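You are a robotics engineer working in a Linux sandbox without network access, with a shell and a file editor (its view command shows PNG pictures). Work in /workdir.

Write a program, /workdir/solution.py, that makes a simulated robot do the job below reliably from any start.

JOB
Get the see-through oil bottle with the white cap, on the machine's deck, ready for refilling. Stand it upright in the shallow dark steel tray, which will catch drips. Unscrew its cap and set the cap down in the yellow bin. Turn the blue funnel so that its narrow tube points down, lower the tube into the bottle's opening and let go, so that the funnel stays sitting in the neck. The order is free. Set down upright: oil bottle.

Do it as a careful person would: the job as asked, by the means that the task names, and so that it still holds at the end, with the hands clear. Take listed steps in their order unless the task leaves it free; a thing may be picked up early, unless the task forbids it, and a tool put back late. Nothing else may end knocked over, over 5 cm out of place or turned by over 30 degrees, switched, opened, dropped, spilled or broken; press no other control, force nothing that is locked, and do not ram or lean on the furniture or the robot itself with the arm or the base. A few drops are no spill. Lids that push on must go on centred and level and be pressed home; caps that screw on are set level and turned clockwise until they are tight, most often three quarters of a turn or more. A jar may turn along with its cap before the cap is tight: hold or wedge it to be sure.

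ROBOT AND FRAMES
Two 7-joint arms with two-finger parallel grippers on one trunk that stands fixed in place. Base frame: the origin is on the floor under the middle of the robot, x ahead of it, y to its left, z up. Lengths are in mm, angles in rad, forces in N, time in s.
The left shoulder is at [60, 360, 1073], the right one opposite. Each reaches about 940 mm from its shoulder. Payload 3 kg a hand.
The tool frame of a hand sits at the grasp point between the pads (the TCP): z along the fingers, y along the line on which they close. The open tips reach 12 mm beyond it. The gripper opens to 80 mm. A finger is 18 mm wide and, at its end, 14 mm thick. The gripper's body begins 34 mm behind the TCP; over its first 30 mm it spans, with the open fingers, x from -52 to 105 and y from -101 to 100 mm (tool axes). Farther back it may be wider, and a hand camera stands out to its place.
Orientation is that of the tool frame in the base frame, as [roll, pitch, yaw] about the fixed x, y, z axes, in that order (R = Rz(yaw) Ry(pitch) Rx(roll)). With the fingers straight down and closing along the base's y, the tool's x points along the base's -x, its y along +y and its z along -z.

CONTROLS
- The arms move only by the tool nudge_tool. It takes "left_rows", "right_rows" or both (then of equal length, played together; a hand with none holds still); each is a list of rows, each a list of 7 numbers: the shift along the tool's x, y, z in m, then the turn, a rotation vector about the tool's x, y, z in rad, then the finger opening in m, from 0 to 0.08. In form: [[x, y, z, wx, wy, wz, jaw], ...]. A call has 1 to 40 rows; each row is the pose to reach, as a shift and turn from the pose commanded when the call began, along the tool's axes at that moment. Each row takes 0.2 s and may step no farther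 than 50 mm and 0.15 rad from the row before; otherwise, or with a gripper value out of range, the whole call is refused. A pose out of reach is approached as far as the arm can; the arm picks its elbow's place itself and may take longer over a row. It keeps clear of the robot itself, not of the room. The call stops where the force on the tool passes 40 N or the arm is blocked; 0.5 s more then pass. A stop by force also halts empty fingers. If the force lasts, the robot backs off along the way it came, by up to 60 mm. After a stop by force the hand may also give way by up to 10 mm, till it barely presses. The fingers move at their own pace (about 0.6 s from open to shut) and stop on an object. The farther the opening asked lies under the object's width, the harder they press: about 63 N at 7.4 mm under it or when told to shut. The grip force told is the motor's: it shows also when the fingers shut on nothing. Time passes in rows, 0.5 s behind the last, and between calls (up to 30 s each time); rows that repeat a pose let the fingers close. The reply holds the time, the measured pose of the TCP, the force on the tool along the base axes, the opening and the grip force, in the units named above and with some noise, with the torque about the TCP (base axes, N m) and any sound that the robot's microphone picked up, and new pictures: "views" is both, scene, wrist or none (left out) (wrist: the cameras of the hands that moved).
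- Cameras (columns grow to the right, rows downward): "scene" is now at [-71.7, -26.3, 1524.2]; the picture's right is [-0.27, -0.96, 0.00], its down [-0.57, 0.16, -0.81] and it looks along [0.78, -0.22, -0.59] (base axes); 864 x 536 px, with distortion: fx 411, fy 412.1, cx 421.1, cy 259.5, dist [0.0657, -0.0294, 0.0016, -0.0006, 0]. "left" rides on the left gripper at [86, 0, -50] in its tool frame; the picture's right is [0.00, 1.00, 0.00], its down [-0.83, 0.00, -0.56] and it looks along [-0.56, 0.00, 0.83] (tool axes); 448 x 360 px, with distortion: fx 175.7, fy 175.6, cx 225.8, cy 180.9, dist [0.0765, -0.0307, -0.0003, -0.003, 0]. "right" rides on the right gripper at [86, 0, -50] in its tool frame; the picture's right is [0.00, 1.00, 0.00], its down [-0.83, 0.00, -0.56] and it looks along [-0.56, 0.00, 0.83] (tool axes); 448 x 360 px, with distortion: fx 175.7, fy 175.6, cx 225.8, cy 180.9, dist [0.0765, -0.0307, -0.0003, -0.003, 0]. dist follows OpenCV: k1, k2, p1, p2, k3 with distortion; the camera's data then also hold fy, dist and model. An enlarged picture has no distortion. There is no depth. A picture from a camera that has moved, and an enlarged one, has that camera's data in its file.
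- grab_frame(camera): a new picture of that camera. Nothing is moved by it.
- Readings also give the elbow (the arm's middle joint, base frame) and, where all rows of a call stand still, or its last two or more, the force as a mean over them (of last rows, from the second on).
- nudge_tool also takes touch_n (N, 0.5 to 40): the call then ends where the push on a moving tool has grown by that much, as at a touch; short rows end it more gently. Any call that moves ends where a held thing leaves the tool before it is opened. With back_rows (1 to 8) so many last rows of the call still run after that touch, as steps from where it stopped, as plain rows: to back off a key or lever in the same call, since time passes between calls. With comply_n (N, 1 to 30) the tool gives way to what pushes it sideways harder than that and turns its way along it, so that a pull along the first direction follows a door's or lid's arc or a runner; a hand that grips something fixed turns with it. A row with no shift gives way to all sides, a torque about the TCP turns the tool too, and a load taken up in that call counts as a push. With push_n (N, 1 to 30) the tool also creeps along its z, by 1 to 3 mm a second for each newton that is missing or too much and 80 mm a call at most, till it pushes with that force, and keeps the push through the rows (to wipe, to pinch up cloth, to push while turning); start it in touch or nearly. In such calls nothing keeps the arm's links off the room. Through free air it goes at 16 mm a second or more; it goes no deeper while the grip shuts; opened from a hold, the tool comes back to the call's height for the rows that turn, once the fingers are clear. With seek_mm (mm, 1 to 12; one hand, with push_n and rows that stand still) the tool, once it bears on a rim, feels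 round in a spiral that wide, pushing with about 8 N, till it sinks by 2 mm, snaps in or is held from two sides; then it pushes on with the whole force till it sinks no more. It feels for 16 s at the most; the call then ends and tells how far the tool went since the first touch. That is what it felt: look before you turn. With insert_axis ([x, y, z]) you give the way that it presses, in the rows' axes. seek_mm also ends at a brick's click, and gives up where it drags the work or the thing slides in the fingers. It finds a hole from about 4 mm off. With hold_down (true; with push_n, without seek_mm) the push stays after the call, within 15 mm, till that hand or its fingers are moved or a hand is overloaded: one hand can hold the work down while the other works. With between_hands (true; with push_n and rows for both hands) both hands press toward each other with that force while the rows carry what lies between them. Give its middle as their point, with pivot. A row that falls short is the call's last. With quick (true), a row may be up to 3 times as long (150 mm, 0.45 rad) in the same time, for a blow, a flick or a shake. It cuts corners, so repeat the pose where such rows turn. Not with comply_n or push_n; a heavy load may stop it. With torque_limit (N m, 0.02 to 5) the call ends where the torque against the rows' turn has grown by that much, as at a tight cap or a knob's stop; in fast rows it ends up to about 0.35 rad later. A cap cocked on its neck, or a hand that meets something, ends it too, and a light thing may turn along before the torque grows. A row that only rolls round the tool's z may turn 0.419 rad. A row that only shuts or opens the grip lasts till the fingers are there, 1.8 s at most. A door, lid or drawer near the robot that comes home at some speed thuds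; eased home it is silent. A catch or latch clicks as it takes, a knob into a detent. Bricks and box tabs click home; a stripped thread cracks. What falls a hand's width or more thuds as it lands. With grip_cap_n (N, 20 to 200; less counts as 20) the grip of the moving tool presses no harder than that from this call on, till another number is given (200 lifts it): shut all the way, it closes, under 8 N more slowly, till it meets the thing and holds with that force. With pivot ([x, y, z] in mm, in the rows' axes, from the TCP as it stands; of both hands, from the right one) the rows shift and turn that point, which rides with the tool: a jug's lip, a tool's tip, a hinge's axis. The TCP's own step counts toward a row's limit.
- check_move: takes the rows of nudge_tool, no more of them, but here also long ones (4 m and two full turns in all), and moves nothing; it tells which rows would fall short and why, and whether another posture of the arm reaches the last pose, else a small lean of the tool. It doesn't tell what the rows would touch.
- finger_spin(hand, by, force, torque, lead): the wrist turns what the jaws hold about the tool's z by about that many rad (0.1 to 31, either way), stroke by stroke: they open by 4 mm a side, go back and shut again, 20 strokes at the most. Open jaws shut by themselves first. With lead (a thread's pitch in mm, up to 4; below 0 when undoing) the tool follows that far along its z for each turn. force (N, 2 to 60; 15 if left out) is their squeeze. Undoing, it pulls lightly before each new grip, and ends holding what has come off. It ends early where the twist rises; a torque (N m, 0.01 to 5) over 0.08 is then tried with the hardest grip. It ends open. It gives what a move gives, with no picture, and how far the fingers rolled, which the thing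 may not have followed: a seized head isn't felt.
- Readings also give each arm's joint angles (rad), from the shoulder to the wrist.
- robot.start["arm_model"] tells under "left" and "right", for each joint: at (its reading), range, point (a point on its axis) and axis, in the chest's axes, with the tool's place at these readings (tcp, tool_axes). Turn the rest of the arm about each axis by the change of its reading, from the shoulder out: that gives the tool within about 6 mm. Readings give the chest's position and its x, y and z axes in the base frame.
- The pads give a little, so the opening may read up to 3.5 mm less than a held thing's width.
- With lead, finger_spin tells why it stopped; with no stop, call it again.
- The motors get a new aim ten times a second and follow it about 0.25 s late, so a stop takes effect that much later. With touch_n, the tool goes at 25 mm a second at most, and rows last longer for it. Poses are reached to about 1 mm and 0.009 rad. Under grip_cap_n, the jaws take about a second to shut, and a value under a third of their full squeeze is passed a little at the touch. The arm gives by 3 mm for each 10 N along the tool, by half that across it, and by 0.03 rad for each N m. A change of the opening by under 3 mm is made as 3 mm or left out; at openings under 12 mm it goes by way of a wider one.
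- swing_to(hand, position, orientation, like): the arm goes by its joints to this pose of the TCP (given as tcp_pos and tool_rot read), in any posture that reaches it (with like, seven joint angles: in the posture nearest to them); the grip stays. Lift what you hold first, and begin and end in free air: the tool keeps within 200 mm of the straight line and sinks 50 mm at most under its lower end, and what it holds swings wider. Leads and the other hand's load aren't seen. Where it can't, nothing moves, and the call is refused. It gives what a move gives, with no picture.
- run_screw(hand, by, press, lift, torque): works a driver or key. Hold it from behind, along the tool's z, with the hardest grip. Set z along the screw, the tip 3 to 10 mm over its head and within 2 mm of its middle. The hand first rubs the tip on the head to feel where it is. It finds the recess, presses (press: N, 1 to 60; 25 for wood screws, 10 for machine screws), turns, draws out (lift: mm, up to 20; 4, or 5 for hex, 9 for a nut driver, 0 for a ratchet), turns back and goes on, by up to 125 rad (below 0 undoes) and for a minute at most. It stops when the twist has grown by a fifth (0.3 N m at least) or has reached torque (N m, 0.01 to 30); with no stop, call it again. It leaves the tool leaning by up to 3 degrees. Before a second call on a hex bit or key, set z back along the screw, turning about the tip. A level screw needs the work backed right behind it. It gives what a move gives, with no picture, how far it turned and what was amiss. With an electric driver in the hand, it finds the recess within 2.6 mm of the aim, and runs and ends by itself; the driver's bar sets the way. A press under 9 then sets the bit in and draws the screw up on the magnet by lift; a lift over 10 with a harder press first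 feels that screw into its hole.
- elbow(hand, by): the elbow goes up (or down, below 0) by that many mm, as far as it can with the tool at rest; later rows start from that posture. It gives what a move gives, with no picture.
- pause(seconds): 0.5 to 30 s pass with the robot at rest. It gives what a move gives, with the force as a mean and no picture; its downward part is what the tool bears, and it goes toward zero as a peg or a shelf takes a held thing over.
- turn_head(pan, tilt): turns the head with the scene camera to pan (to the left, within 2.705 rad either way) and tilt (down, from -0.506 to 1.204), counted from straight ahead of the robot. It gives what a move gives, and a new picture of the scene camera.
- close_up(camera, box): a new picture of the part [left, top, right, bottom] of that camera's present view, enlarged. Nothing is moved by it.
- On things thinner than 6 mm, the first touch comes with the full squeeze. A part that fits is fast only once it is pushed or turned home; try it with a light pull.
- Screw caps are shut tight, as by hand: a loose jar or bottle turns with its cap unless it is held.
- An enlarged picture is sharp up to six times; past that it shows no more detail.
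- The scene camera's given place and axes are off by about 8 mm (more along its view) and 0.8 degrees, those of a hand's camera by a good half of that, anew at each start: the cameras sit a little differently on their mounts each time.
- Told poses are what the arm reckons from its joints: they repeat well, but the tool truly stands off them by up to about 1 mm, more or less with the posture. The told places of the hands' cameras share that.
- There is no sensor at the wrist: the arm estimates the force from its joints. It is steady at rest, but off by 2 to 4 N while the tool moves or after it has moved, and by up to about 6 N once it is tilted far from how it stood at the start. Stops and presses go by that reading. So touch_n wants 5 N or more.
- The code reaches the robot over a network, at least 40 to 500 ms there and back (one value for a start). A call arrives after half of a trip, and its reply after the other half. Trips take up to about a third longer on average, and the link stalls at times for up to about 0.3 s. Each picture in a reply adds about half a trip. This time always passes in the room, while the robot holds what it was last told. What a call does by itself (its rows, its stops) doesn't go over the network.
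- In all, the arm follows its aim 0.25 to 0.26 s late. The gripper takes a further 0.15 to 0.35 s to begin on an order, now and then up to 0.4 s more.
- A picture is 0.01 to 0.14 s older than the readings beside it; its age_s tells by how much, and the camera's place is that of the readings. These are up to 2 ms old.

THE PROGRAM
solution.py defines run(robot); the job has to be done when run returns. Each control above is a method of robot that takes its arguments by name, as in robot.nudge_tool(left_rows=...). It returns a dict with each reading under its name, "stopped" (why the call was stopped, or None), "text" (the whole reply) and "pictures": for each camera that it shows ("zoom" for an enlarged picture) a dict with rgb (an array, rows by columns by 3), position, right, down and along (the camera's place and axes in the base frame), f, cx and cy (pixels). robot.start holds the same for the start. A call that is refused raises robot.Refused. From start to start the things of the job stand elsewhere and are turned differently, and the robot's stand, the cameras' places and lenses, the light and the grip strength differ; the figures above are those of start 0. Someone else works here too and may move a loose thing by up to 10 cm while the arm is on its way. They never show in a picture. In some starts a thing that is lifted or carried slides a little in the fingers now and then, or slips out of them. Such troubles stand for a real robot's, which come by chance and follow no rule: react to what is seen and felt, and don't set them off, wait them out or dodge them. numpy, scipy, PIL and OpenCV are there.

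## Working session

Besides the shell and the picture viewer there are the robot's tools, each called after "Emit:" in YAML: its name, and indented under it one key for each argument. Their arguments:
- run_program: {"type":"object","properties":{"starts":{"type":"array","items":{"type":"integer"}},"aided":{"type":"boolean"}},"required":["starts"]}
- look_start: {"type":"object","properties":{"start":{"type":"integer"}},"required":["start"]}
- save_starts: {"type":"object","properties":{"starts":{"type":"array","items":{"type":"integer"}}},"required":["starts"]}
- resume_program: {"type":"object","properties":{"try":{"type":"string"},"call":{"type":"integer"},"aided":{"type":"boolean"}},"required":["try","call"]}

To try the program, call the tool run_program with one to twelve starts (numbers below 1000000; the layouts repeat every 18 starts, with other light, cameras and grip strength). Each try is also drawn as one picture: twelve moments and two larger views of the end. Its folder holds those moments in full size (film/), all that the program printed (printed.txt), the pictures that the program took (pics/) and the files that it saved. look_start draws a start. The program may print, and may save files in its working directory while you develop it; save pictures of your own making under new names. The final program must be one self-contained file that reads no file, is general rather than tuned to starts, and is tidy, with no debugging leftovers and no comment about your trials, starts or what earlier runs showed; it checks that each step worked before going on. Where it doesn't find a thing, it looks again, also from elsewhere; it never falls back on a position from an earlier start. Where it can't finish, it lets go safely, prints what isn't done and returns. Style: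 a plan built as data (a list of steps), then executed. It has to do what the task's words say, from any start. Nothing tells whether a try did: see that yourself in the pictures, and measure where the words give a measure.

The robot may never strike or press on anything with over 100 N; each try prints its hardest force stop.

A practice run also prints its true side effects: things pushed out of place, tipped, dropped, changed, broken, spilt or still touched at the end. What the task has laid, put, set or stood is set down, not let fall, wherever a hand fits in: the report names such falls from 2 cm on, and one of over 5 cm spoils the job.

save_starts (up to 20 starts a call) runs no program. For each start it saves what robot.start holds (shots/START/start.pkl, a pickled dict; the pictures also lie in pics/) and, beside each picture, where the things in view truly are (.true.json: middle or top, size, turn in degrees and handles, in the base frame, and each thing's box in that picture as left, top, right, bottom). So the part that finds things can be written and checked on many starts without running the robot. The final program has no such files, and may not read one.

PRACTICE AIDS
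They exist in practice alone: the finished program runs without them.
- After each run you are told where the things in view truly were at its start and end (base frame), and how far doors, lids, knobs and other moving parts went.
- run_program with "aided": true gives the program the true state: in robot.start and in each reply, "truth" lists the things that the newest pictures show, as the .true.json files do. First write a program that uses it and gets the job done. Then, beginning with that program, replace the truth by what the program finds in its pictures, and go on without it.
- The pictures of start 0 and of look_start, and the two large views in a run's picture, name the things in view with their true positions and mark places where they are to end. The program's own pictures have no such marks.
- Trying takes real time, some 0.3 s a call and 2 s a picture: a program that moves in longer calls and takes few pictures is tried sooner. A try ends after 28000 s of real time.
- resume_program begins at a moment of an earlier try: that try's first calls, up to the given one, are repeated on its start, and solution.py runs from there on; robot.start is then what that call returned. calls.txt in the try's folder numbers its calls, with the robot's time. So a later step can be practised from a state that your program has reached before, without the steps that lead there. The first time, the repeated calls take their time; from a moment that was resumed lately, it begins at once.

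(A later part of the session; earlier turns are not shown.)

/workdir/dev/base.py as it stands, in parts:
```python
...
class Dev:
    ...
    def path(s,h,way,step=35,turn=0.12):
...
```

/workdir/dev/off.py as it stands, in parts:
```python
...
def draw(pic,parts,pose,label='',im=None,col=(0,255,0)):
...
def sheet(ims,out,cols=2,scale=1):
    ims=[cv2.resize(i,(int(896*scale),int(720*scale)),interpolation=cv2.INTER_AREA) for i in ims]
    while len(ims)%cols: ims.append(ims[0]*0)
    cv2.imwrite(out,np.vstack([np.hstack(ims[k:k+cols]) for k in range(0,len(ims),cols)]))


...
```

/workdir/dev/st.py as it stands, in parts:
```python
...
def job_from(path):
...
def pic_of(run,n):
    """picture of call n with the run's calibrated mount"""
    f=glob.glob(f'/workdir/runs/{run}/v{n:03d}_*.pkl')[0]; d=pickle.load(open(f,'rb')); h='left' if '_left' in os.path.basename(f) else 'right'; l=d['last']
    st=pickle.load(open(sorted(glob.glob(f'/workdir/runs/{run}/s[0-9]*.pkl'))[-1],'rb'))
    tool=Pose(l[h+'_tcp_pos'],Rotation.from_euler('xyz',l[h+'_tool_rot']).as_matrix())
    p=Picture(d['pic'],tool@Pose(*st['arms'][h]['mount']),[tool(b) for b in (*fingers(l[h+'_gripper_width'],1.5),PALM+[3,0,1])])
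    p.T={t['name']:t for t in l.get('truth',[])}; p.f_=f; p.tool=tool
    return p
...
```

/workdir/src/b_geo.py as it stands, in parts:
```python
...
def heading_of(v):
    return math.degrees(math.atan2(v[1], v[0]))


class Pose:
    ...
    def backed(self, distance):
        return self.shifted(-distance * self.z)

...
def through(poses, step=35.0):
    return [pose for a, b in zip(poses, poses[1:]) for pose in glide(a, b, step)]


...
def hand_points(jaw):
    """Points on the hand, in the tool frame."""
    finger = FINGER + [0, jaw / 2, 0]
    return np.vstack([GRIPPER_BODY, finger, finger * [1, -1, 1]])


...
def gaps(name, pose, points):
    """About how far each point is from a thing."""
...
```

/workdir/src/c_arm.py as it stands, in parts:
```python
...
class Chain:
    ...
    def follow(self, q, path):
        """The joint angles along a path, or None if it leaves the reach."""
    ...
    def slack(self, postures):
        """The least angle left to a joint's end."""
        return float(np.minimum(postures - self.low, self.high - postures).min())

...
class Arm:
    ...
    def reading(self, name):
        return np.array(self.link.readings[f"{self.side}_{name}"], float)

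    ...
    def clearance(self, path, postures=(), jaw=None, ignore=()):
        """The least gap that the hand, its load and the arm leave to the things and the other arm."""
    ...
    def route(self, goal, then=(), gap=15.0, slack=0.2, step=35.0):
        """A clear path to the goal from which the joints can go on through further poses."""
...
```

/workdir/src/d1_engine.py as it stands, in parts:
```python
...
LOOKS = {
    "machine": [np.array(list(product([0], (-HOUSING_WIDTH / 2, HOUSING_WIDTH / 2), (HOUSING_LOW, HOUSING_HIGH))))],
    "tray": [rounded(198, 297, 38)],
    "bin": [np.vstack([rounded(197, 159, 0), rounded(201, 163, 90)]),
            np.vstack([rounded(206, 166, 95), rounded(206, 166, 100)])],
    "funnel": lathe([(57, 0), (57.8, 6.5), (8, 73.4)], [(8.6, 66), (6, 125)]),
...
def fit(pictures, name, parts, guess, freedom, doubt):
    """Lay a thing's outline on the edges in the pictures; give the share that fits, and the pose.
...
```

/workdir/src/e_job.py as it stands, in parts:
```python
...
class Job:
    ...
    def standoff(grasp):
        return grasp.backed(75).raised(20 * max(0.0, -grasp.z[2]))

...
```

Emit:
run_program:
  starts: [13,14,15,100,101,102,103,104,105,106,107,108]
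  aided: true

```text
start 13: the program ran to its end; ended at 334 s after 129 calls; force stops 0; side effects: none; picture: runs/018_start13/film.png
truly, at the start (base frame, mm): lube oil bottle middle [778.0, -368.0, 959.0], turned -9.0 degrees; purge tray middle [840.0, 150.0, 880.0], turned 0.0 degrees; yellow regrind bin middle [941.0, -451.0, 910.0], turned 79.0 degrees; funnel middle [941.0, -236.0, 922.0], turned 39.0 degrees; oil bottle top [778.0, -368.0, 864.0], turned -9.0 degrees; lube oil bottle cap middle [778.0, -368.0, 1053.0], turned -9.0 degrees
truly, at the end (base frame, mm): lube oil bottle middle [796.0, 55.0, 963.0], turned 22.0 degrees; purge tray middle [840.0, 150.0, 880.0], turned 0.0 degrees; yellow regrind bin middle [941.0, -451.0, 910.0], turned 80.0 degrees; funnel middle [805.0, 53.0, 1070.0], turned -8.0 degrees; oil bottle top [796.0, 55.0, 868.0], turned 22.0 degrees
truly, parts that move: injection unit slides from 0 (shut) to 240 (open) mm: 0 at the start, 0 to 0 on the way, 0 at the end
Done.

start 14: the program ran to its end; ended at 288 s after 129 calls; force stops 0; side effects: none; picture: runs/018_start14/film.png
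truly, at the start (base frame, mm): lube oil bottle middle [810.0, -251.0, 959.0], turned 126.0 degrees; purge tray middle [890.0, 100.0, 880.0], turned 0.0 degrees; yellow regrind bin middle [919.0, -591.0, 910.0], turned -45.0 degrees; funnel middle [860.0, -120.0, 922.0], turned -90.0 degrees; oil bottle top [810.0, -251.0, 864.0], turned 126.0 degrees; lube oil bottle cap middle [810.0, -251.0, 1053.0], turned 126.0 degrees
truly, at the end (base frame, mm): lube oil bottle middle [844.0, 34.0, 963.0], turned 147.0 degrees; purge tray middle [890.0, 100.0, 880.0], turned 0.0 degrees; yellow regrind bin middle [919.0, -591.0, 910.0], turned -45.0 degrees; funnel middle [834.0, 32.0, 1071.0], turned -167.0 degrees; oil bottle top [844.0, 34.0, 868.0], turned 147.0 degrees
Done.

start 15: the program ran to its end; ended at 479 s after 172 calls; force stops 0; side effects: none; picture: runs/018_start15/film.png
truly, at the start (base frame, mm): lube oil bottle middle [888.0, -201.0, 959.0], turned -73.0 degrees; purge tray middle [840.0, 150.0, 880.0], turned 0.0 degrees; yellow regrind bin middle [916.0, -460.0, 910.0], turned 8.0 degrees; funnel middle [746.0, -148.0, 922.0], turned 89.0 degrees; oil bottle top [888.0, -201.0, 864.0], turned -73.0 degrees; lube oil bottle cap middle [888.0, -201.0, 1053.0], turned -73.0 degrees
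truly, at the end (base frame, mm): lube oil bottle middle [795.0, 56.0, 963.0], turned -55.0 degrees; purge tray middle [840.0, 150.0, 880.0], turned 0.0 degrees; yellow regrind bin middle [916.0, -460.0, 910.0], turned 8.0 degrees; funnel middle [746.0, -148.0, 922.0], turned 89.0 degrees; oil bottle top [795.0, 56.0, 868.0], turned -55.0 degrees; lube oil bottle cap middle [916.0, -244.0, 868.0], turned -27.0 degrees; injection unit middle [1214.0, -167.0, 1253.0], slid to 0.0 (shut 0.0, open 240.0)
truly, parts that move: injection unit slides from 0 (shut) to 240 (open) mm: 0 at the start, 0 to 0 on the way, 0 at the end
Could not set the cap down in the bin: the cap has slipped out of the right hand.

start 100: the program ran to its end; ended at 358 s after 137 calls; force stops 0; side effects: none; picture: runs/018_start100/film.png
truly, at the start (base frame, mm): lube oil bottle middle [900.0, -132.0, 959.0], turned 120.0 degrees; purge tray middle [760.0, 165.0, 880.0], turned -81.0 degrees; yellow regrind bin middle [742.0, -408.0, 910.0], turned 124.0 degrees; funnel middle [760.0, -70.0, 922.0], turned -90.0 degrees; oil bottle top [900.0, -132.0, 864.0], turned 120.0 degrees; lube oil bottle cap middle [900.0, -132.0, 1053.0], turned 120.0 degrees; work gloves middle [768.0, 448.0, 873.0], turned -85.0 degrees
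truly, at the end (base frame, mm): lube oil bottle middle [733.0, 146.0, 963.0], turned 142.0 degrees; purge tray middle [760.0, 165.0, 880.0], turned -81.0 degrees; yellow regrind bin middle [742.0, -408.0, 910.0], turned 124.0 degrees; funnel middle [724.0, 141.0, 1070.0], turned -154.0 degrees; oil bottle top [733.0, 146.0, 868.0], turned 142.0 degrees; work gloves middle [768.0, 448.0, 873.0], turned -85.0 degrees
truly, parts that move: injection unit slides from 0 (shut) to 240 (open) mm: 0 at the start, 0 to 0 on the way, 0 at the end
Could not turn the funnel over: the left hand has no room to grip the funnel.
Done.

start 101: the program ran to its end; ended at 278 s after 125 calls; force stops 0; side effects: none; picture: runs/018_start101/film.png
truly, at the start (base frame, mm): lube oil bottle middle [743.0, -326.0, 959.0], turned -16.0 degrees; purge tray middle [790.0, 200.0, 880.0], turned 0.0 degrees; yellow regrind bin middle [760.0, -529.0, 910.0], turned 32.0 degrees; funnel middle [766.0, -135.0, 922.0], turned 118.0 degrees; oil bottle top [743.0, -326.0, 864.0], turned -16.0 degrees; lube oil bottle cap middle [743.0, -326.0, 1053.0], turned -16.0 degrees
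truly, at the end (base frame, mm): lube oil bottle middle [748.0, 120.0, 963.0], turned 15.0 degrees; purge tray middle [790.0, 200.0, 880.0], turned 0.0 degrees; yellow regrind bin middle [760.0, -529.0, 910.0], turned 32.0 degrees; funnel middle [753.0, 112.0, 1070.0], turned -61.0 degrees; oil bottle top [748.0, 120.0, 868.0], turned 15.0 degrees; work gloves middle [768.0, 498.0, 873.0], turned -85.0 degrees
Done.

start 102: the program ran to its end; ended at 313 s after 123 calls; force stops 0; side effects: none; picture: runs/018_start102/film.png
truly, at the start (base frame, mm): lube oil bottle middle [948.0, -171.0, 959.0], turned 87.0 degrees; purge tray middle [891.0, 176.0, 880.0], turned -87.0 degrees; yellow regrind bin middle [828.0, -356.0, 910.0], turned 97.0 degrees; funnel middle [810.0, -20.0, 922.0], turned -90.0 degrees; oil bottle top [948.0, -171.0, 864.0], turned 87.0 degrees
truly, at the end (base frame, mm): lube oil bottle middle [803.0, 121.0, 963.0], turned 109.0 degrees; purge tray middle [891.0, 176.0, 880.0], turned -87.0 degrees; yellow regrind bin middle [828.0, -356.0, 910.0], turned 97.0 degrees; funnel middle [794.0, 118.0, 1070.0], turned -159.0 degrees; oil bottle top [803.0, 121.0, 868.0], turned 109.0 degrees
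truly, parts that move: injection unit slides from 0 (shut) to 240 (open) mm: 0 at the start, 0 to 0 on the way, 0 at the end
Done.

start 103: the program ran to its end; ended at 307 s after 129 calls; force stops 0; side effects: none; picture: runs/018_start103/film.png
truly, at the start (base frame, mm): lube oil bottle middle [778.0, -368.0, 959.0], turned -9.0 degrees; purge tray middle [840.0, 150.0, 880.0], turned 0.0 degrees; yellow regrind bin middle [941.0, -451.0, 910.0], turned 79.0 degrees; funnel middle [941.0, -236.0, 922.0], turned 39.0 degrees; oil bottle top [778.0, -368.0, 864.0], turned -9.0 degrees; lube oil bottle cap middle [778.0, -368.0, 1053.0], turned -9.0 degrees
truly, at the end (base frame, mm): lube oil bottle middle [793.0, 53.0, 963.0], turned 24.0 degrees; purge tray middle [840.0, 150.0, 880.0], turned 0.0 degrees; yellow regrind bin middle [941.0, -451.0, 910.0], turned 79.0 degrees; funnel middle [803.0, 52.0, 1070.0], turned -5.0 degrees; oil bottle top [793.0, 53.0, 868.0], turned 24.0 degrees
truly, parts that move: injection unit slides from 0 (shut) to 240 (open) mm: 0 at the start, 0 to 0 on the way, 0 at the end
Done.

start 104: the program ran to its end; ended at 326 s after 136 calls; force stops 0; side effects: none; picture: runs/018_start104/film.png
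truly, at the start (base frame, mm): lube oil bottle middle [810.0, -251.0, 959.0], turned 126.0 degrees; purge tray middle [890.0, 100.0, 880.0], turned 0.0 degrees; yellow regrind bin middle [919.0, -591.0, 910.0], turned -45.0 degrees; funnel middle [860.0, -120.0, 922.0], turned -90.0 degrees; oil bottle top [810.0, -251.0, 864.0], turned 126.0 degrees; lube oil bottle cap middle [810.0, -251.0, 1053.0], turned 126.0 degrees
truly, at the end (base frame, mm): lube oil bottle middle [843.0, 36.0, 963.0], turned 146.0 degrees; purge tray middle [890.0, 100.0, 880.0], turned 0.0 degrees; yellow regrind bin middle [919.0, -591.0, 910.0], turned -45.0 degrees; funnel middle [834.0, 33.0, 1070.0], turned -167.0 degrees; oil bottle top [843.0, 35.0, 868.0], turned 146.0 degrees
Could not turn the funnel over: the funnel is not to be seen.
Done.

start 105: the program ran to its end; ended at 288 s after 128 calls; force stops 0; side effects: none; picture: runs/018_start105/film.png
truly, at the start (base frame, mm): lube oil bottle middle [888.0, -201.0, 959.0], turned -73.0 degrees; purge tray middle [840.0, 150.0, 880.0], turned 0.0 degrees; yellow regrind bin middle [916.0, -460.0, 910.0], turned 8.0 degrees; funnel middle [746.0, -148.0, 922.0], turned 89.0 degrees; oil bottle top [888.0, -201.0, 864.0], turned -73.0 degrees
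truly, at the end (base frame, mm): lube oil bottle middle [792.0, 54.0, 963.0], turned -54.0 degrees; purge tray middle [840.0, 150.0, 880.0], turned 0.0 degrees; yellow regrind bin middle [916.0, -460.0, 910.0], turned 8.0 degrees; funnel middle [800.0, 47.0, 1070.0], turned -44.0 degrees; oil bottle top [792.0, 54.0, 868.0], turned -54.0 degrees
truly, parts that move: injection unit slides from 0 (shut) to 240 (open) mm: 0 at the start, 0 to 0 on the way, 0 at the end
Done.

start 106: the program ran to its end; ended at 547 s after 138 calls; force stops 0; side effects: none; picture: runs/018_start106/film.png
truly, at the start (base frame, mm): lube oil bottle middle [925.0, -218.0, 959.0], turned 97.0 degrees; purge tray middle [808.0, 179.0, 880.0], turned -86.0 degrees; yellow regrind bin middle [837.0, -448.0, 910.0], turned 54.0 degrees; funnel middle [778.0, -155.0, 922.0], turned 89.0 degrees; oil bottle top [925.0, -218.0, 864.0], turned 97.0 degrees; lube oil bottle cap middle [925.0, -218.0, 1053.0], turned 97.0 degrees
truly, at the end (base frame, mm): lube oil bottle middle [925.0, -218.0, 959.0], turned 97.0 degrees; purge tray middle [808.0, 179.0, 880.0], turned -86.0 degrees; yellow regrind bin middle [837.0, -448.0, 910.0], turned 54.0 degrees; funnel middle [778.0, -155.0, 922.0], turned 89.0 degrees; oil bottle top [925.0, -218.0, 864.0], turned 97.0 degrees; lube oil bottle cap middle [925.0, -218.0, 1053.0], turned 97.0 degrees
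Could not stand the bottle in the tray: the right hand has no room to grip the bottle.
Could not stand the bottle in the tray: the right hand has no room to grip the bottle.
Could not stand the bottle in the tray: the right hand has no room to grip the bottle.
Could not stand the bottle in the tray: the right hand has no room to grip the bottle.
Could not stand the bottle in the tray: the right hand has no room to grip the bottle.
Could not stand the bottle in the tray: the right hand has no room to grip the bottle.
Could not stand the bottle in the tray: the right hand has no room to grip the bottle.
Could not stand the bottle in the tray: the right hand has no room to grip the bottle.
Could not stand the bottle in the tray: the right hand has no room to grip the bottle.
Could not stand the bottle in the tray: the right hand has no room to grip the bottle.
Could not stand the bottle in the tray: the right hand has no room to grip the bottle.

start 107: the program ran to its end; ended at 315 s after 135 calls; force stops 0; side effects: none; picture: runs/018_start107/film.png
truly, at the start (base frame, mm): lube oil bottle middle [929.0, -105.0, 959.0], turned 11.0 degrees; purge tray middle [840.0, 100.0, 880.0], turned 0.0 degrees; yellow regrind bin middle [803.0, -560.0, 910.0], turned -86.0 degrees; funnel middle [810.0, -120.0, 922.0], turned -90.0 degrees; oil bottle top [929.0, -105.0, 864.0], turned 11.0 degrees
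truly, at the end (base frame, mm): lube oil bottle middle [798.0, 41.0, 963.0], turned 24.0 degrees; purge tray middle [840.0, 100.0, 880.0], turned 0.0 degrees; yellow regrind bin middle [803.0, -560.0, 910.0], turned -86.0 degrees; funnel middle [789.0, 37.0, 1070.0], turned -155.0 degrees; oil bottle top [798.0, 41.0, 868.0], turned 24.0 degrees
truly, parts that move: injection unit slides from 0 (shut) to 240 (open) mm: 0 at the start, 0 to 0 on the way, 0 at the end
Done.

start 108: the program ran to its end; ended at 203 s after 78 calls; force stops 0; side effects: oil bottle/cap is still touched; picture: runs/018_start108/film.png
truly, at the start (base frame, mm): lube oil bottle middle [868.0, -199.0, 959.0], turned -148.0 degrees; purge tray middle [890.0, 150.0, 880.0], turned 0.0 degrees; yellow regrind bin middle [863.0, -490.0, 910.0], turned -123.0 degrees; funnel middle [860.0, -70.0, 922.0], turned -90.0 degrees; oil bottle top [868.0, -199.0, 864.0], turned -148.0 degrees; lube oil bottle cap middle [868.0, -199.0, 1053.0], turned -148.0 degrees
truly, at the end (base frame, mm): lube oil bottle middle [846.0, 82.0, 963.0], turned -126.0 degrees; purge tray middle [890.0, 150.0, 880.0], turned 0.0 degrees; yellow regrind bin middle [863.0, -490.0, 910.0], turned -123.0 degrees; funnel middle [860.0, -70.0, 922.0], turned -90.0 degrees; oil bottle top [846.0, 82.0, 868.0], turned -126.0 degrees; lube oil bottle cap middle [843.0, 83.0, 1080.0], turned 144.0 degrees; work gloves middle [868.0, 448.0, 873.0], turned -85.0 degrees
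truly, parts that move: injection unit slides from 0 (shut) to 240 (open) mm: 0 at the start, 0 to 0 on the way, 0 at the end
Could not unscrew the cap: the right hand stopped: its goal is out of reach.
recover: cannot find the funnel
```

```bash
cd /workdir && grep -B14 -A30 "TROUBLE" runs/018_start15/log.txt | cut -c1-210 | head -75; tail -5 runs/018_start15/log.txt | cut -c1-200
```

```text
      * lube oil bottle cap [794.0, 57.0, 1067.0] -144.0 0
71 r t168.8 n5 [792.3 54.9 1094.5] F[2.8 -0.4 -1.1] w32.3/67.3 q[-0.05 0.84 0.78 1.25 -0.04 0.6 -0.77]
      * lube oil bottle cap [793.0, 57.0, 1090.0] -144.0 0
72 r t170.0 n2 [778.8 46.4 1138.9] F[2.0 0.3 -0.6] w32.3/66.9 q[-0.1 0.75 0.81 1.29 -0.01 0.65 -0.75]
      * lube oil bottle cap [780.0, 49.0, 1135.0] -144.0 0
73 l t171.8 n4 [791.8 64.4 955.7] F[-2.0 -1.3 -2.0] w79.9/0.2 q[0.18 0.79 0.04 1.53 1.92 1.12 0.74]
74 l t174.1 n8 [766.1 134.0 960.1] F[-1.5 -0.9 -3.3] w79.9/0.1 q[0.08 0.69 0.02 1.71 1.87 1.23 0.7]
   75 see bottle x1 ok q1.07/0.00 n1 [794.8  55.8 864.1] tilt 0.0 yaw 19 err [-0.2 -0.1  0.1] dtilt 0.0
76 l t178.2 n14 [639.9 300.4 1199.1] F[-2.5 0.6 -2.8] w79.9/0.1 q[0.13 -0.19 -0.11 2.13 0.66 0.77 0.42]
cpu 1.4
== set the cap down in the bin
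77 r t184.6 n16 [858.2 -404.3 1035.5] F[3.1 -2.0 -0.4] w0.0/46.2 q[-0.24 0.8 0.29 1.04 -0.15 1.13 -0.04] >> heard: thud stopped in row 15 (right hand): the held thing left the tool; the commanded pose is now th
      * lube oil bottle cap [902.0, -238.0, 874.0] 51.0 159
cpu 2.8
TROUBLE the cap has slipped out of the right hand
78 r t186.5 n4 [858.1 -404.5 1035.3] F[2.6 -1.5 -0.5] w24.1/0.2 q[-0.24 0.8 0.29 1.04 -0.15 1.13 -0.04]
      * lube oil bottle cap [916.0, -244.0, 868.0] -27.0 180
79 r t188.8 n8 [844.9 -408.1 1104.2] F[1.7 -0.8 -0.3] w24.1/0.1 q[-0.24 0.73 0.29 0.98 -0.13 1.26 -0.05]
80 l t190.3 n4 [639.8 300.8 1199.4] F[-1.7 0.1 -2.3] w79.9/0.1 q[0.13 -0.19 -0.11 2.13 0.66 0.77 0.42]
81 r t193.3 n10 [559.3 -400.5 1249.8] F[1.3 -1.2 -1.1] w24.1/0.0 q[-0.39 -0.3 0.25 1.98 0.1 1.29 -0.16]
82 l t195.9 n9 [559.7 400.0 1250.1] F[-0.9 -1.5 -1.7] w79.9/0.0 q[0.05 -0.3 -0.12 1.98 -0.03 1.28 -0.06]
83 r t198.2 n4 [689.4 -400.5 1250.3] F[-0.1 -1.3 0.4] w24.1/0.0 q[-0.33 0.21 0.31 1.36 -0.06 1.51 -0.03]
85 r t201.0 n8 [690.0 -129.7 1251.4] F[1.8 -0.6 0.0] w24.1/0.0 q[0.02 0.42 0.49 1.1 -0.22 1.61 0.45]
87 l t203.7 n8 [689.5 169.0 1251.0] F[-2.1 0.2 -2.6] w79.9/0.0 q[0.24 0.32 0.09 1.2 -0.05 1.56 0.32]
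   88 see tray x3 ok q0.91/0.46 n15 [837.5 148.  859.8] tilt 0.0 yaw -0 err [-2.5 -2.  -0.2] dtilt 0.0
   88 see bin x3 ok q0.95/0.60 n15 [ 918.2 -461.8  860.3] tilt 0.0 yaw 8 err [ 2.2 -1.8  0.3] dtilt 0.0
   88 see bottle x3 ok q0.74/0.46 n30 [794.8  55.8 864.1] tilt 0.0 yaw 19 err [-0.2 -0.1  0.1] dtilt 0.0
   88 see funnel x3 ok q0.93/0.19 n15 [ 746.3 -157.3  859.8] tilt 0.0 yaw 87 err [0.8 0.6 0.3] dtilt 0.0
== find the things
89 l t236.2 n8 [560.6 401.1 1249.2] F[-1.4 -0.8 -1.2] w79.9/0.0 q[0.03 -0.29 -0.1 1.97 -0.01 1.28 -0.08]
90 r t239.4 n8 [690.5 -398.4 1251.0] F[1.1 -1.0 -0.4] w24.1/0.0 q[-0.34 0.22 0.33 1.35 -0.07 1.51 -0.02]
92 r t242.2 n8 [690.5 -130.3 1250.1] F[1.3 -1.3 0.5] w24.1/0.0 q[0.05 0.41 0.44 1.09 -0.21 1.61 0.44]
94 l t245.1 n8 [691.0 171.0 1249.1] F[-2.1 0.4 -1.4] w79.9/0.2 q[0.22 0.32 0.1 1.19 -0.05 1.56 0.31]
   95 see cap x3 ok q0.85/0.40 n15 [ 918.2 -243.3  868. ] tilt 0.0 yaw 0 err [2.2 0.7 0. ] dtilt -180.0
cpu 2.4
== set the cap down in the bin
96 r t253.9 n13 [870.7 -465.4 1018.7] F[1.4 0.4 0.9] w24.1/0.0 q[-0.26 0.95 0.27 0.81 -0.24 1.23 0.06]
   97 see bin x1 ok q0.94/0.66 n6 [ 914.4 -459.9  861.5] tilt 0.0 yaw 8 err [-1.6  0.1  1.5] dtilt 0.0
98 r t260.8 n1 [879.4 -465.7 990.4] F[1.6 0.3 -1.0] w24.1/0.2 q[-0.24 1.02 0.26 0.75 -0.24 1.21 0.06]
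99 r t264.0 n12 [878.6 -464.8 933.6] F[1.7 -2.5 0.2] w24.1/0.0 q[-0.26 1.04 0.26 0.86 -0.24 1.09 0.06]
100 r t265.9 n4 [878.6 -464.9 933.6] F[1.7 -2.5 0.2] w45.9/0.1 q[-0.26 1.04 0.26 0.86 -0.24 1.09 0.06]
101 r t268.4 n5 [878.4 -464.0 989.3] F[1.6 -2.5 0.5] w45.9/0.1 q[-0.24 1.01 0.26 0.77 -0.22 1.21 0.05]
102 r t269.5 n2 [871.3 -465.6 1018.7] F[1.6 0.2 1.9] w45.9/0.1 q[-0.25 0.93 0.26 0.84 -0.22 1.2 0.07]
103 r t276.2 n28 [897.3 -424.0 1008.5] F[0.4 -1.6 -0.2] w45.9/0.0 q[-0.16 0.98 0.36 0.88 -0.91 1.15 -1.77]
   104 see cap x1 NO q0.17/0.17 n5 [ 898.2 -409.6  872. ] tilt 0.0 yaw 0 err [ -17.8 -165.6    4. ] dtilt -180.0
   170 see cap x1 NO q0.33/0.30 n5 [1000.2 -502.3  877.1] tilt 89.3 yaw 1 err [  84.2 -258.3    9.1] dtilt -90.7
171 r t478.8 n2 [896.8 -424.9 1068.0] F[1.1 -0.8 -0.9] w45.9/0.0 q[-0.16 0.99 0.46 0.74 -0.96 1.29 -1.84]
   172 see cap x1 NO q0.18/0.18 n5 [ 908.3 -519.8  872. ] tilt 0.0 yaw 0 err [  -7.7 -275.8    4. ] dtilt -180.0
   172 see cap x1 NO q0.38/0.35 n5 [ 851.9 -531.9  876.9] tilt 90.5 yaw -85 err [ -64.1 -287.9    8.9] dtilt -89.5
cpu 12.9
```

```bash
cd /workdir && grep -B8 -A3 "TROUBLE" runs/018_start108/log.txt | cut -c1-330 | head -40;  grep -B8 -A1 "TROUBLE" runs/018_start104/log.txt | cut -c1-200; for s in 13 14 100 101 102 103 105 107; do grep -E "BAD| NO |q0\.[0-6]" runs/018_start$s/log.txt | sed "s/^/$s/" | cut -c1-130; done
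```

```text
67 r t150.9 n10 [843.9 82.2 1064.1] F[0.8 -0.3 0.9] w46.2/0.0 q[0.61 0.96 -0.15 0.91 -0.26 0.55 0.54]
68 r t152.7 n4 [843.7 82.7 1063.9] F[0.4 0.5 1.4] w32.3/68.2 q[0.61 0.96 -0.15 0.91 -0.26 0.56 0.55]
69 r t155.2 n10 [843.7 82.0 1064.9] F[3.0 -0.1 4.6] w32.3/68.1 q[0.26 1.19 0.61 0.55 -0.02 0.87 -0.81]
70 r t156.4 n3 [843.7 81.8 1070.6] F[2.9 -0.1 1.1] w32.3/68.5 q[0.28 1.21 0.6 0.49 -0.02 0.91 -0.8]
      * lube oil bottle cap [845.0, 83.0, 1067.0] 144.0 0
71 r t158.5 n5 [842.0 80.7 1084.0] F[2.2 0.4 1.3] w32.3/67.7 q[0.3 1.22 0.59 0.42 -0.02 0.96 -0.79] >> right hand out of reach, approached as far as the arm can: row 4 (row 4: the arm is stretched; short by 6.0 mm and 0.0 rad)
      * lube oil bottle cap [843.0, 82.0, 1080.0] 144.0 0
cpu 1.4
TROUBLE the right hand stopped: its goal is out of reach
72 l t160.1 n4 [843.0 89.9 956.5] F[2.4 3.2 -2.3] w79.9/0.1 q[0.12 0.94 0.06 1.28 1.81 1.12 0.87]
73 l t162.0 n7 [819.7 155.6 961.2] F[2.3 -0.1 -2.5] w79.9/0.0 q[0.02 0.83 0.05 1.46 1.78 1.22 0.82]
74 l t168.1 n22 [559.1 399.3 1248.6] F[-0.4 1.4 -1.0] w79.9/0.0 q[0.1 -0.3 -0.16 1.98 -0.04 1.28 -0.04]
      * funnel [697.0, -190.0, 1101.0] 158.0 118
   93 see funnel x1 ok q0.70/0.53 n5 [ 733.5 -145.4 1129.4] tilt 117.3 yaw 158 err [ 0.2 -0.2  1.2] dtilt -0.7
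94 l t225.9 n11 [713.4 -47.2 1097.7] F[0.3 0.8 2.3] w35.5/0.0 q[0.28 0.65 0.06 1.47 1.64 1.34 0.15]
      * funnel [699.0, -187.0, 1101.0] 157.0 116
   96 see funnel x2 ok q0.67/0.32 n5 [ 735.7 -142.1 1126.2] tilt 115.6 yaw 158 err [-0.3 -0.4  0.8] dtilt -0.4
97 l t230.2 n13 [707.1 -119.3 1091.9] F[-0.8 2.1 1.2] w35.5/0.1 q[0.35 0.73 0.11 1.35 1.68 1.23 0.18]
   99 see funnel x2 NO q0.59/0.35 n5 [ 735.5 -142.7 1125.3] tilt 116.2 yaw 158 err [-0.5 -0.6 -0.7] dtilt 0.2
cpu 2.4
TROUBLE the funnel is not to be seen
100 l t232.8 n4 [707.5 -119.4 1092.1] F[-0.7 2.4 1.0] w49.5/0.1 q[0.35 0.73 0.11 1.35 1.68 1.23 0.18]
13   104 see funnel x2 ok q0.68/0.39 n5 [ 730.9 -150.8 1131.9] tilt 122.7 yaw 12 err [ 0.   3.2 -0.1] dtilt 2.7
13   107 see funnel x2 ok q0.60/0.34 n5 [ 730.3 -152.3 1130.6] tilt 119.5 yaw 11 err [-2.   0.1  1.2] dtilt -0.5
14   19 see bin x3 ok q0.92/0.45 n15 [ 921.  -597.   860.3] tilt 0.0 yaw 135 err [ 2.  -6.   0.3] dtilt 0.0 BAD
14   107 see funnel x2 ok q0.68/0.34 n5 [ 730.5 -149.  1129.8] tilt 120.7 yaw 161 err [0.1 0.9 0.1] dtilt 0.7
100   104 see bin x1 NO q0.45/0.43 n5 [757.1 169.1 860. ] tilt 0.0 yaw 9 err [ 15.1 577.1   0. ] dtilt 0.0
100   104 see bottle x1 NO q0.54/0.49 n10 [738.4 146.  864. ] tilt 0.0 yaw 0 err [ 5.4  0.  -0. ] dtilt 0.0
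102   19 see tray x3 ok q0.75/0.67 n15 [898.9 171.  859.7] tilt 0.0 yaw 93 err [ 7.9 -5.  -0.3] dtilt 0.0 BAD
102   28 see tray x1 ok q0.95/0.52 n6 [897.9 176.  860.1] tilt 0.0 yaw 93 err [6.9 0.  0.1] dtilt 0.0 BAD
103   92 see cap x1 NO q0.55/0.17 n5 [ 863.8 -516.1  872. ] tilt 0.0 yaw 0 err [-8.2 -2.1 -9. ] dtilt -90.0
103   107 see funnel x2 ok q0.68/0.34 n5 [ 730.2 -149.1 1128.7] tilt 118.7 yaw 13 err [-1.4  2.   0.9] dtilt -0.3
103   125 see funnel x2 ok q0.67/0.00 n5 [ 790.8   52.1 1134. ] tilt 178.8 yaw 5 err [-2.   2.2  1.5] dtilt -0.2
105   3 see machine x1 ok q0.65/0.45 n5 [1008.  -329.8  860. ] tilt 0.0 yaw 0 
107   3 see machine x1 ok q0.62/0.37 n5 [1005.6 -396.6  860. ] tilt 0.0 yaw 0 
107   19 see bottle x3 ok q0.67/0.54 n30 [ 934.1 -104.8  859.9] tilt 0.0 yaw 0 err [ 5.1  0.2 -0.1] dtilt 0.0
107   19 see funnel x3 ok q0.63/0.40 n30 [ 808.6 -112.9  860.1] tilt 0.0 yaw -90 err [-1.4 -2.9  0.6] dtilt 0.0
107   97 see funnel x1 ok q0.82/0.34 n6 [ 752.2 -153.8  859.5] tilt 0.0 yaw 0 err [9.2 9.2 0. ] dtilt 0.0 BAD
107   109 see funnel x2 ok q0.67/0.41 n5 [ 730.2 -150.  1130. ] tilt 121.7 yaw 158 err [-0.3  0.1 -2.3] dtilt 1.7
```

```bash
cd /workdir && cat > /tmp/t4.py <<'EOF'
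import sys; sys.path.insert(0,'/workdir/dev')
from st import *
ims=[]
for run,ns,sn in (('018_start104',(93,95,96,98,99),'s099'),):
    job=job_from(f'/workdir/runs/{run}/{sn}.pkl'); f=job.things['funnel']
    for n in ns:
        p=pic_of(run,n); q,pose=fit([p],'funnel',LOOKS['funnel'],f,[10]*3+[.15]*3,10)
        ims.append(draw(p,LOOKS['funnel'],pose,f'{run} {n} {q:.2f}'))
job=job_from('/workdir/runs/018_start107/s019.pkl')
for n in (3,):
    p=pic_of('018_start107',n); ims.append(draw(p,LOOKS['machine'],job.things['machine'],'107'))
sheet(ims,'/tmp/a.png',3,0.62)
def why(job,arm,name,grasps,jaw):
    arm.jaw=jaw
    for grasp,onward in grasps(job.things[name]):
        so=job.standoff(grasp); path=through([so,grasp.backed(40),grasp],15); pts=np.vstack([p(hand_points(jaw)) for p in path])
        c=arm.clearance(path,jaw=jaw,ignore=[name])
        post=arm.chain.follow(arm.reading('joint angles'),through([arm.pose,so,grasp,*onward]))
        print(round(heading_of(grasp.z)),round(grasp.z[2],2),'c',round(c,1),{n:int(gaps(n,p,pts).min()) for n,p in job.things.items() if gaps(n,p,pts).min()<30},'goal',round(arm.clearance([so])),'slack',post and round(arm.chain.slack(post),2),post and round(arm.clearance([so],post[::2])),bool(arm.route(so,[grasp,*onward],slack=.3)))
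job=job_from('/workdir/runs/018_start106/s019.pkl'); print({k:v.p for k,v in job.things.items()}); why(job,job.right,'bottle',job.cap_grasps,70)
f=sorted(glob.glob('/workdir/runs/018_start100/s*.pkl')); print(f)
job=job_from(f[5]); print({k:v.p for k,v in job.things.items()}); why(job,job.left,'funnel',job.rim_grasps,36)
EOF
python3 -B /tmp/t4.py; grep -B8 -A1 "TROUBLE" runs/018_start100/log.txt | cut -c1-200;
```

```text
{'machine': array([ 961.3, -278.2,  860. ]), 'tray': array([807.4, 178.9, 859.9]), 'bin': array([ 837.8, -450.7,  860.4]), 'bottle': array([ 925.5, -218.5,  860.3]), 'funnel': array([ 778.6, -164.5,  860.1])}
9 -0.71 c 1.6 {'machine': 1, 'bottle': 15} goal 53 slack 0.74 53 True
-6 -0.71 c 4.5 {'machine': 4, 'bottle': 15} goal 57 slack 0.7 57 True
24 -0.71 c -9.6 {'machine': -9, 'bottle': 15} goal 37 slack 0.7 37 True
-21 -0.71 c -7.1 {'machine': -7, 'bottle': 15} goal 41 slack 0.59 41 True
39 -0.71 c -29.7 {'machine': -29, 'bottle': 15} goal 11 slack 0.59 11 True
54 -0.71 c -50.5 {'machine': -50, 'bottle': 15} goal -20 slack 0.35 -20 False
9 -0.5 c 1.9 {'machine': 1, 'bottle': 15} goal 57 slack 0.45 57 True
-6 -0.5 c 4.8 {'machine': 4, 'bottle': 15} goal 57 slack 0.62 57 True
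24 -0.5 c -9.4 {'machine': -9, 'bottle': 15} goal 48 slack 0.58 48 True
-21 -0.5 c -6.9 {'machine': -6, 'bottle': 15, 'funnel': 25} goal 52 slack 0.61 52 True
39 -0.5 c -22.6 {'machine': -22, 'bottle': 15} goal 28 slack 0.73 28 True
54 -0.5 c -45.2 {'machine': -45, 'bottle': 15} goal -7 slack 0.55 -7 False
['/workdir/runs/018_start100/s000.pkl', '/workdir/runs/018_start100/s019.pkl', '/workdir/runs/018_start100/s035.pkl', '/workdir/runs/018_start100/s082.pkl', '/workdir/runs/018_start100/s091.pkl', '/workdir/runs/018_start100/s100.pkl', '/workdir/runs/018_start100/s106.pkl', '/workdir/runs/018_start100/s117.pkl', '/workdir/runs/018_start100/s133.pkl']
{'machine': array([ 957.3, -332.8,  860. ]), 'tray': array([759.2, 167.8, 860. ]), 'bin': array([ 742.8, -408.9,  860.3]), 'bottle': array([732.6, 145.1, 863.9]), 'funnel': array([ 730.4, -148.7, 1131.3]), 'cap': array([ 723.1, -473.8,  872. ])}
-96 -0.06 c 59.8 {'funnel': -9} goal 54 slack 0.87 3 False
-96 -0.06 c 59.8 {'funnel': -9} goal 54 slack 0.66 3 False
-102 -0.89 c 29.0 {'funnel': -9} goal 70 slack None None False
-102 -0.89 c 29.0 {'funnel': -9} goal 70 slack None None False
-103 0.02 c 61.3 {'funnel': -9} goal 51 slack 0.66 -14 False
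-103 0.02 c 61.3 {'funnel': -9} goal 51 slack None None False
-121 -0.9 c 28.6 {'funnel': -9} goal 70 slack None None False
-121 -0.9 c 28.6 {'funnel': -9} goal 70 slack None None False
-111 0.07 c 65.7 {'funnel': -9} goal 55 slack 0.16 -22 False
-111 0.07 c 65.7 {'funnel': -9} goal 55 slack None None False
-140 -0.88 c 29.1 {'funnel': -9} goal 64 slack None None False
-140 -0.88 c 29.1 {'funnel': -9} goal 70 slack None None False
-120 0.09 c 69.7 {'funnel': -9} goal 55 slack None None False
-120 0.09 c 44.2 {'funnel': -9} goal 38 slack None None False
-152 -0.83 c 39.4 {'funnel': -9} goal 40 slack None None False
-152 -0.83 c 39.4 {'funnel': -9} goal 68 slack None None False
-129 0.08 c 63.4 {'funnel': -9} goal 55 slack None None False
-129 0.08 c 26.9 {'machine': 26, 'funnel': -9} goal 20 slack None None False
-159 -0.75 c 25.9 {'machine': 25, 'funnel': -9} goal 21 slack None None False
-159 -0.75 c 52.6 {'funnel': -9} goal 58 slack None None False
97 r t228.9 n7 [756.7 -61.0 1014.1] F[1.0 1.6 -1.7] w16.3/67.6 q[0.17 0.51 0.19 1.83 -0.59 0.03 0.48]
      * funnel [760.0, -70.0, 977.0] -90.0 0
98 r t234.4 n24 [689.0 -219.0 1080.5] F[1.6 3.1 -0.6] w16.3/67.3 q[-1.26 1.12 1.57 2.25 0.28 0.09 1.5]
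      * funnel [695.0, -185.0, 1098.0] 162.0 118
99 r t235.3 n1 [686.1 -225.3 1083.0] F[2.5 2.6 -1.1] w16.3/67.3 q[-1.28 1.13 1.58 2.25 0.34 0.11 1.56]
      * funnel [694.0, -193.0, 1102.0] 162.0 120
   100 see funnel x1 ok q0.77/0.42 n5 [ 730.4 -148.7 1131.3] tilt 119.6 yaw 158 err [-0.   1.1  0.7] dtilt -0.4
cpu 18.3
TROUBLE the left hand has no room to grip the funnel
101 l t253.3 n4 [640.2 301.0 1199.9] F[1.8 -0.5 0.0] w80.0/0.0 q[0.02 -0.18 -0.01 2.13 0.69 0.79 0.41]
```

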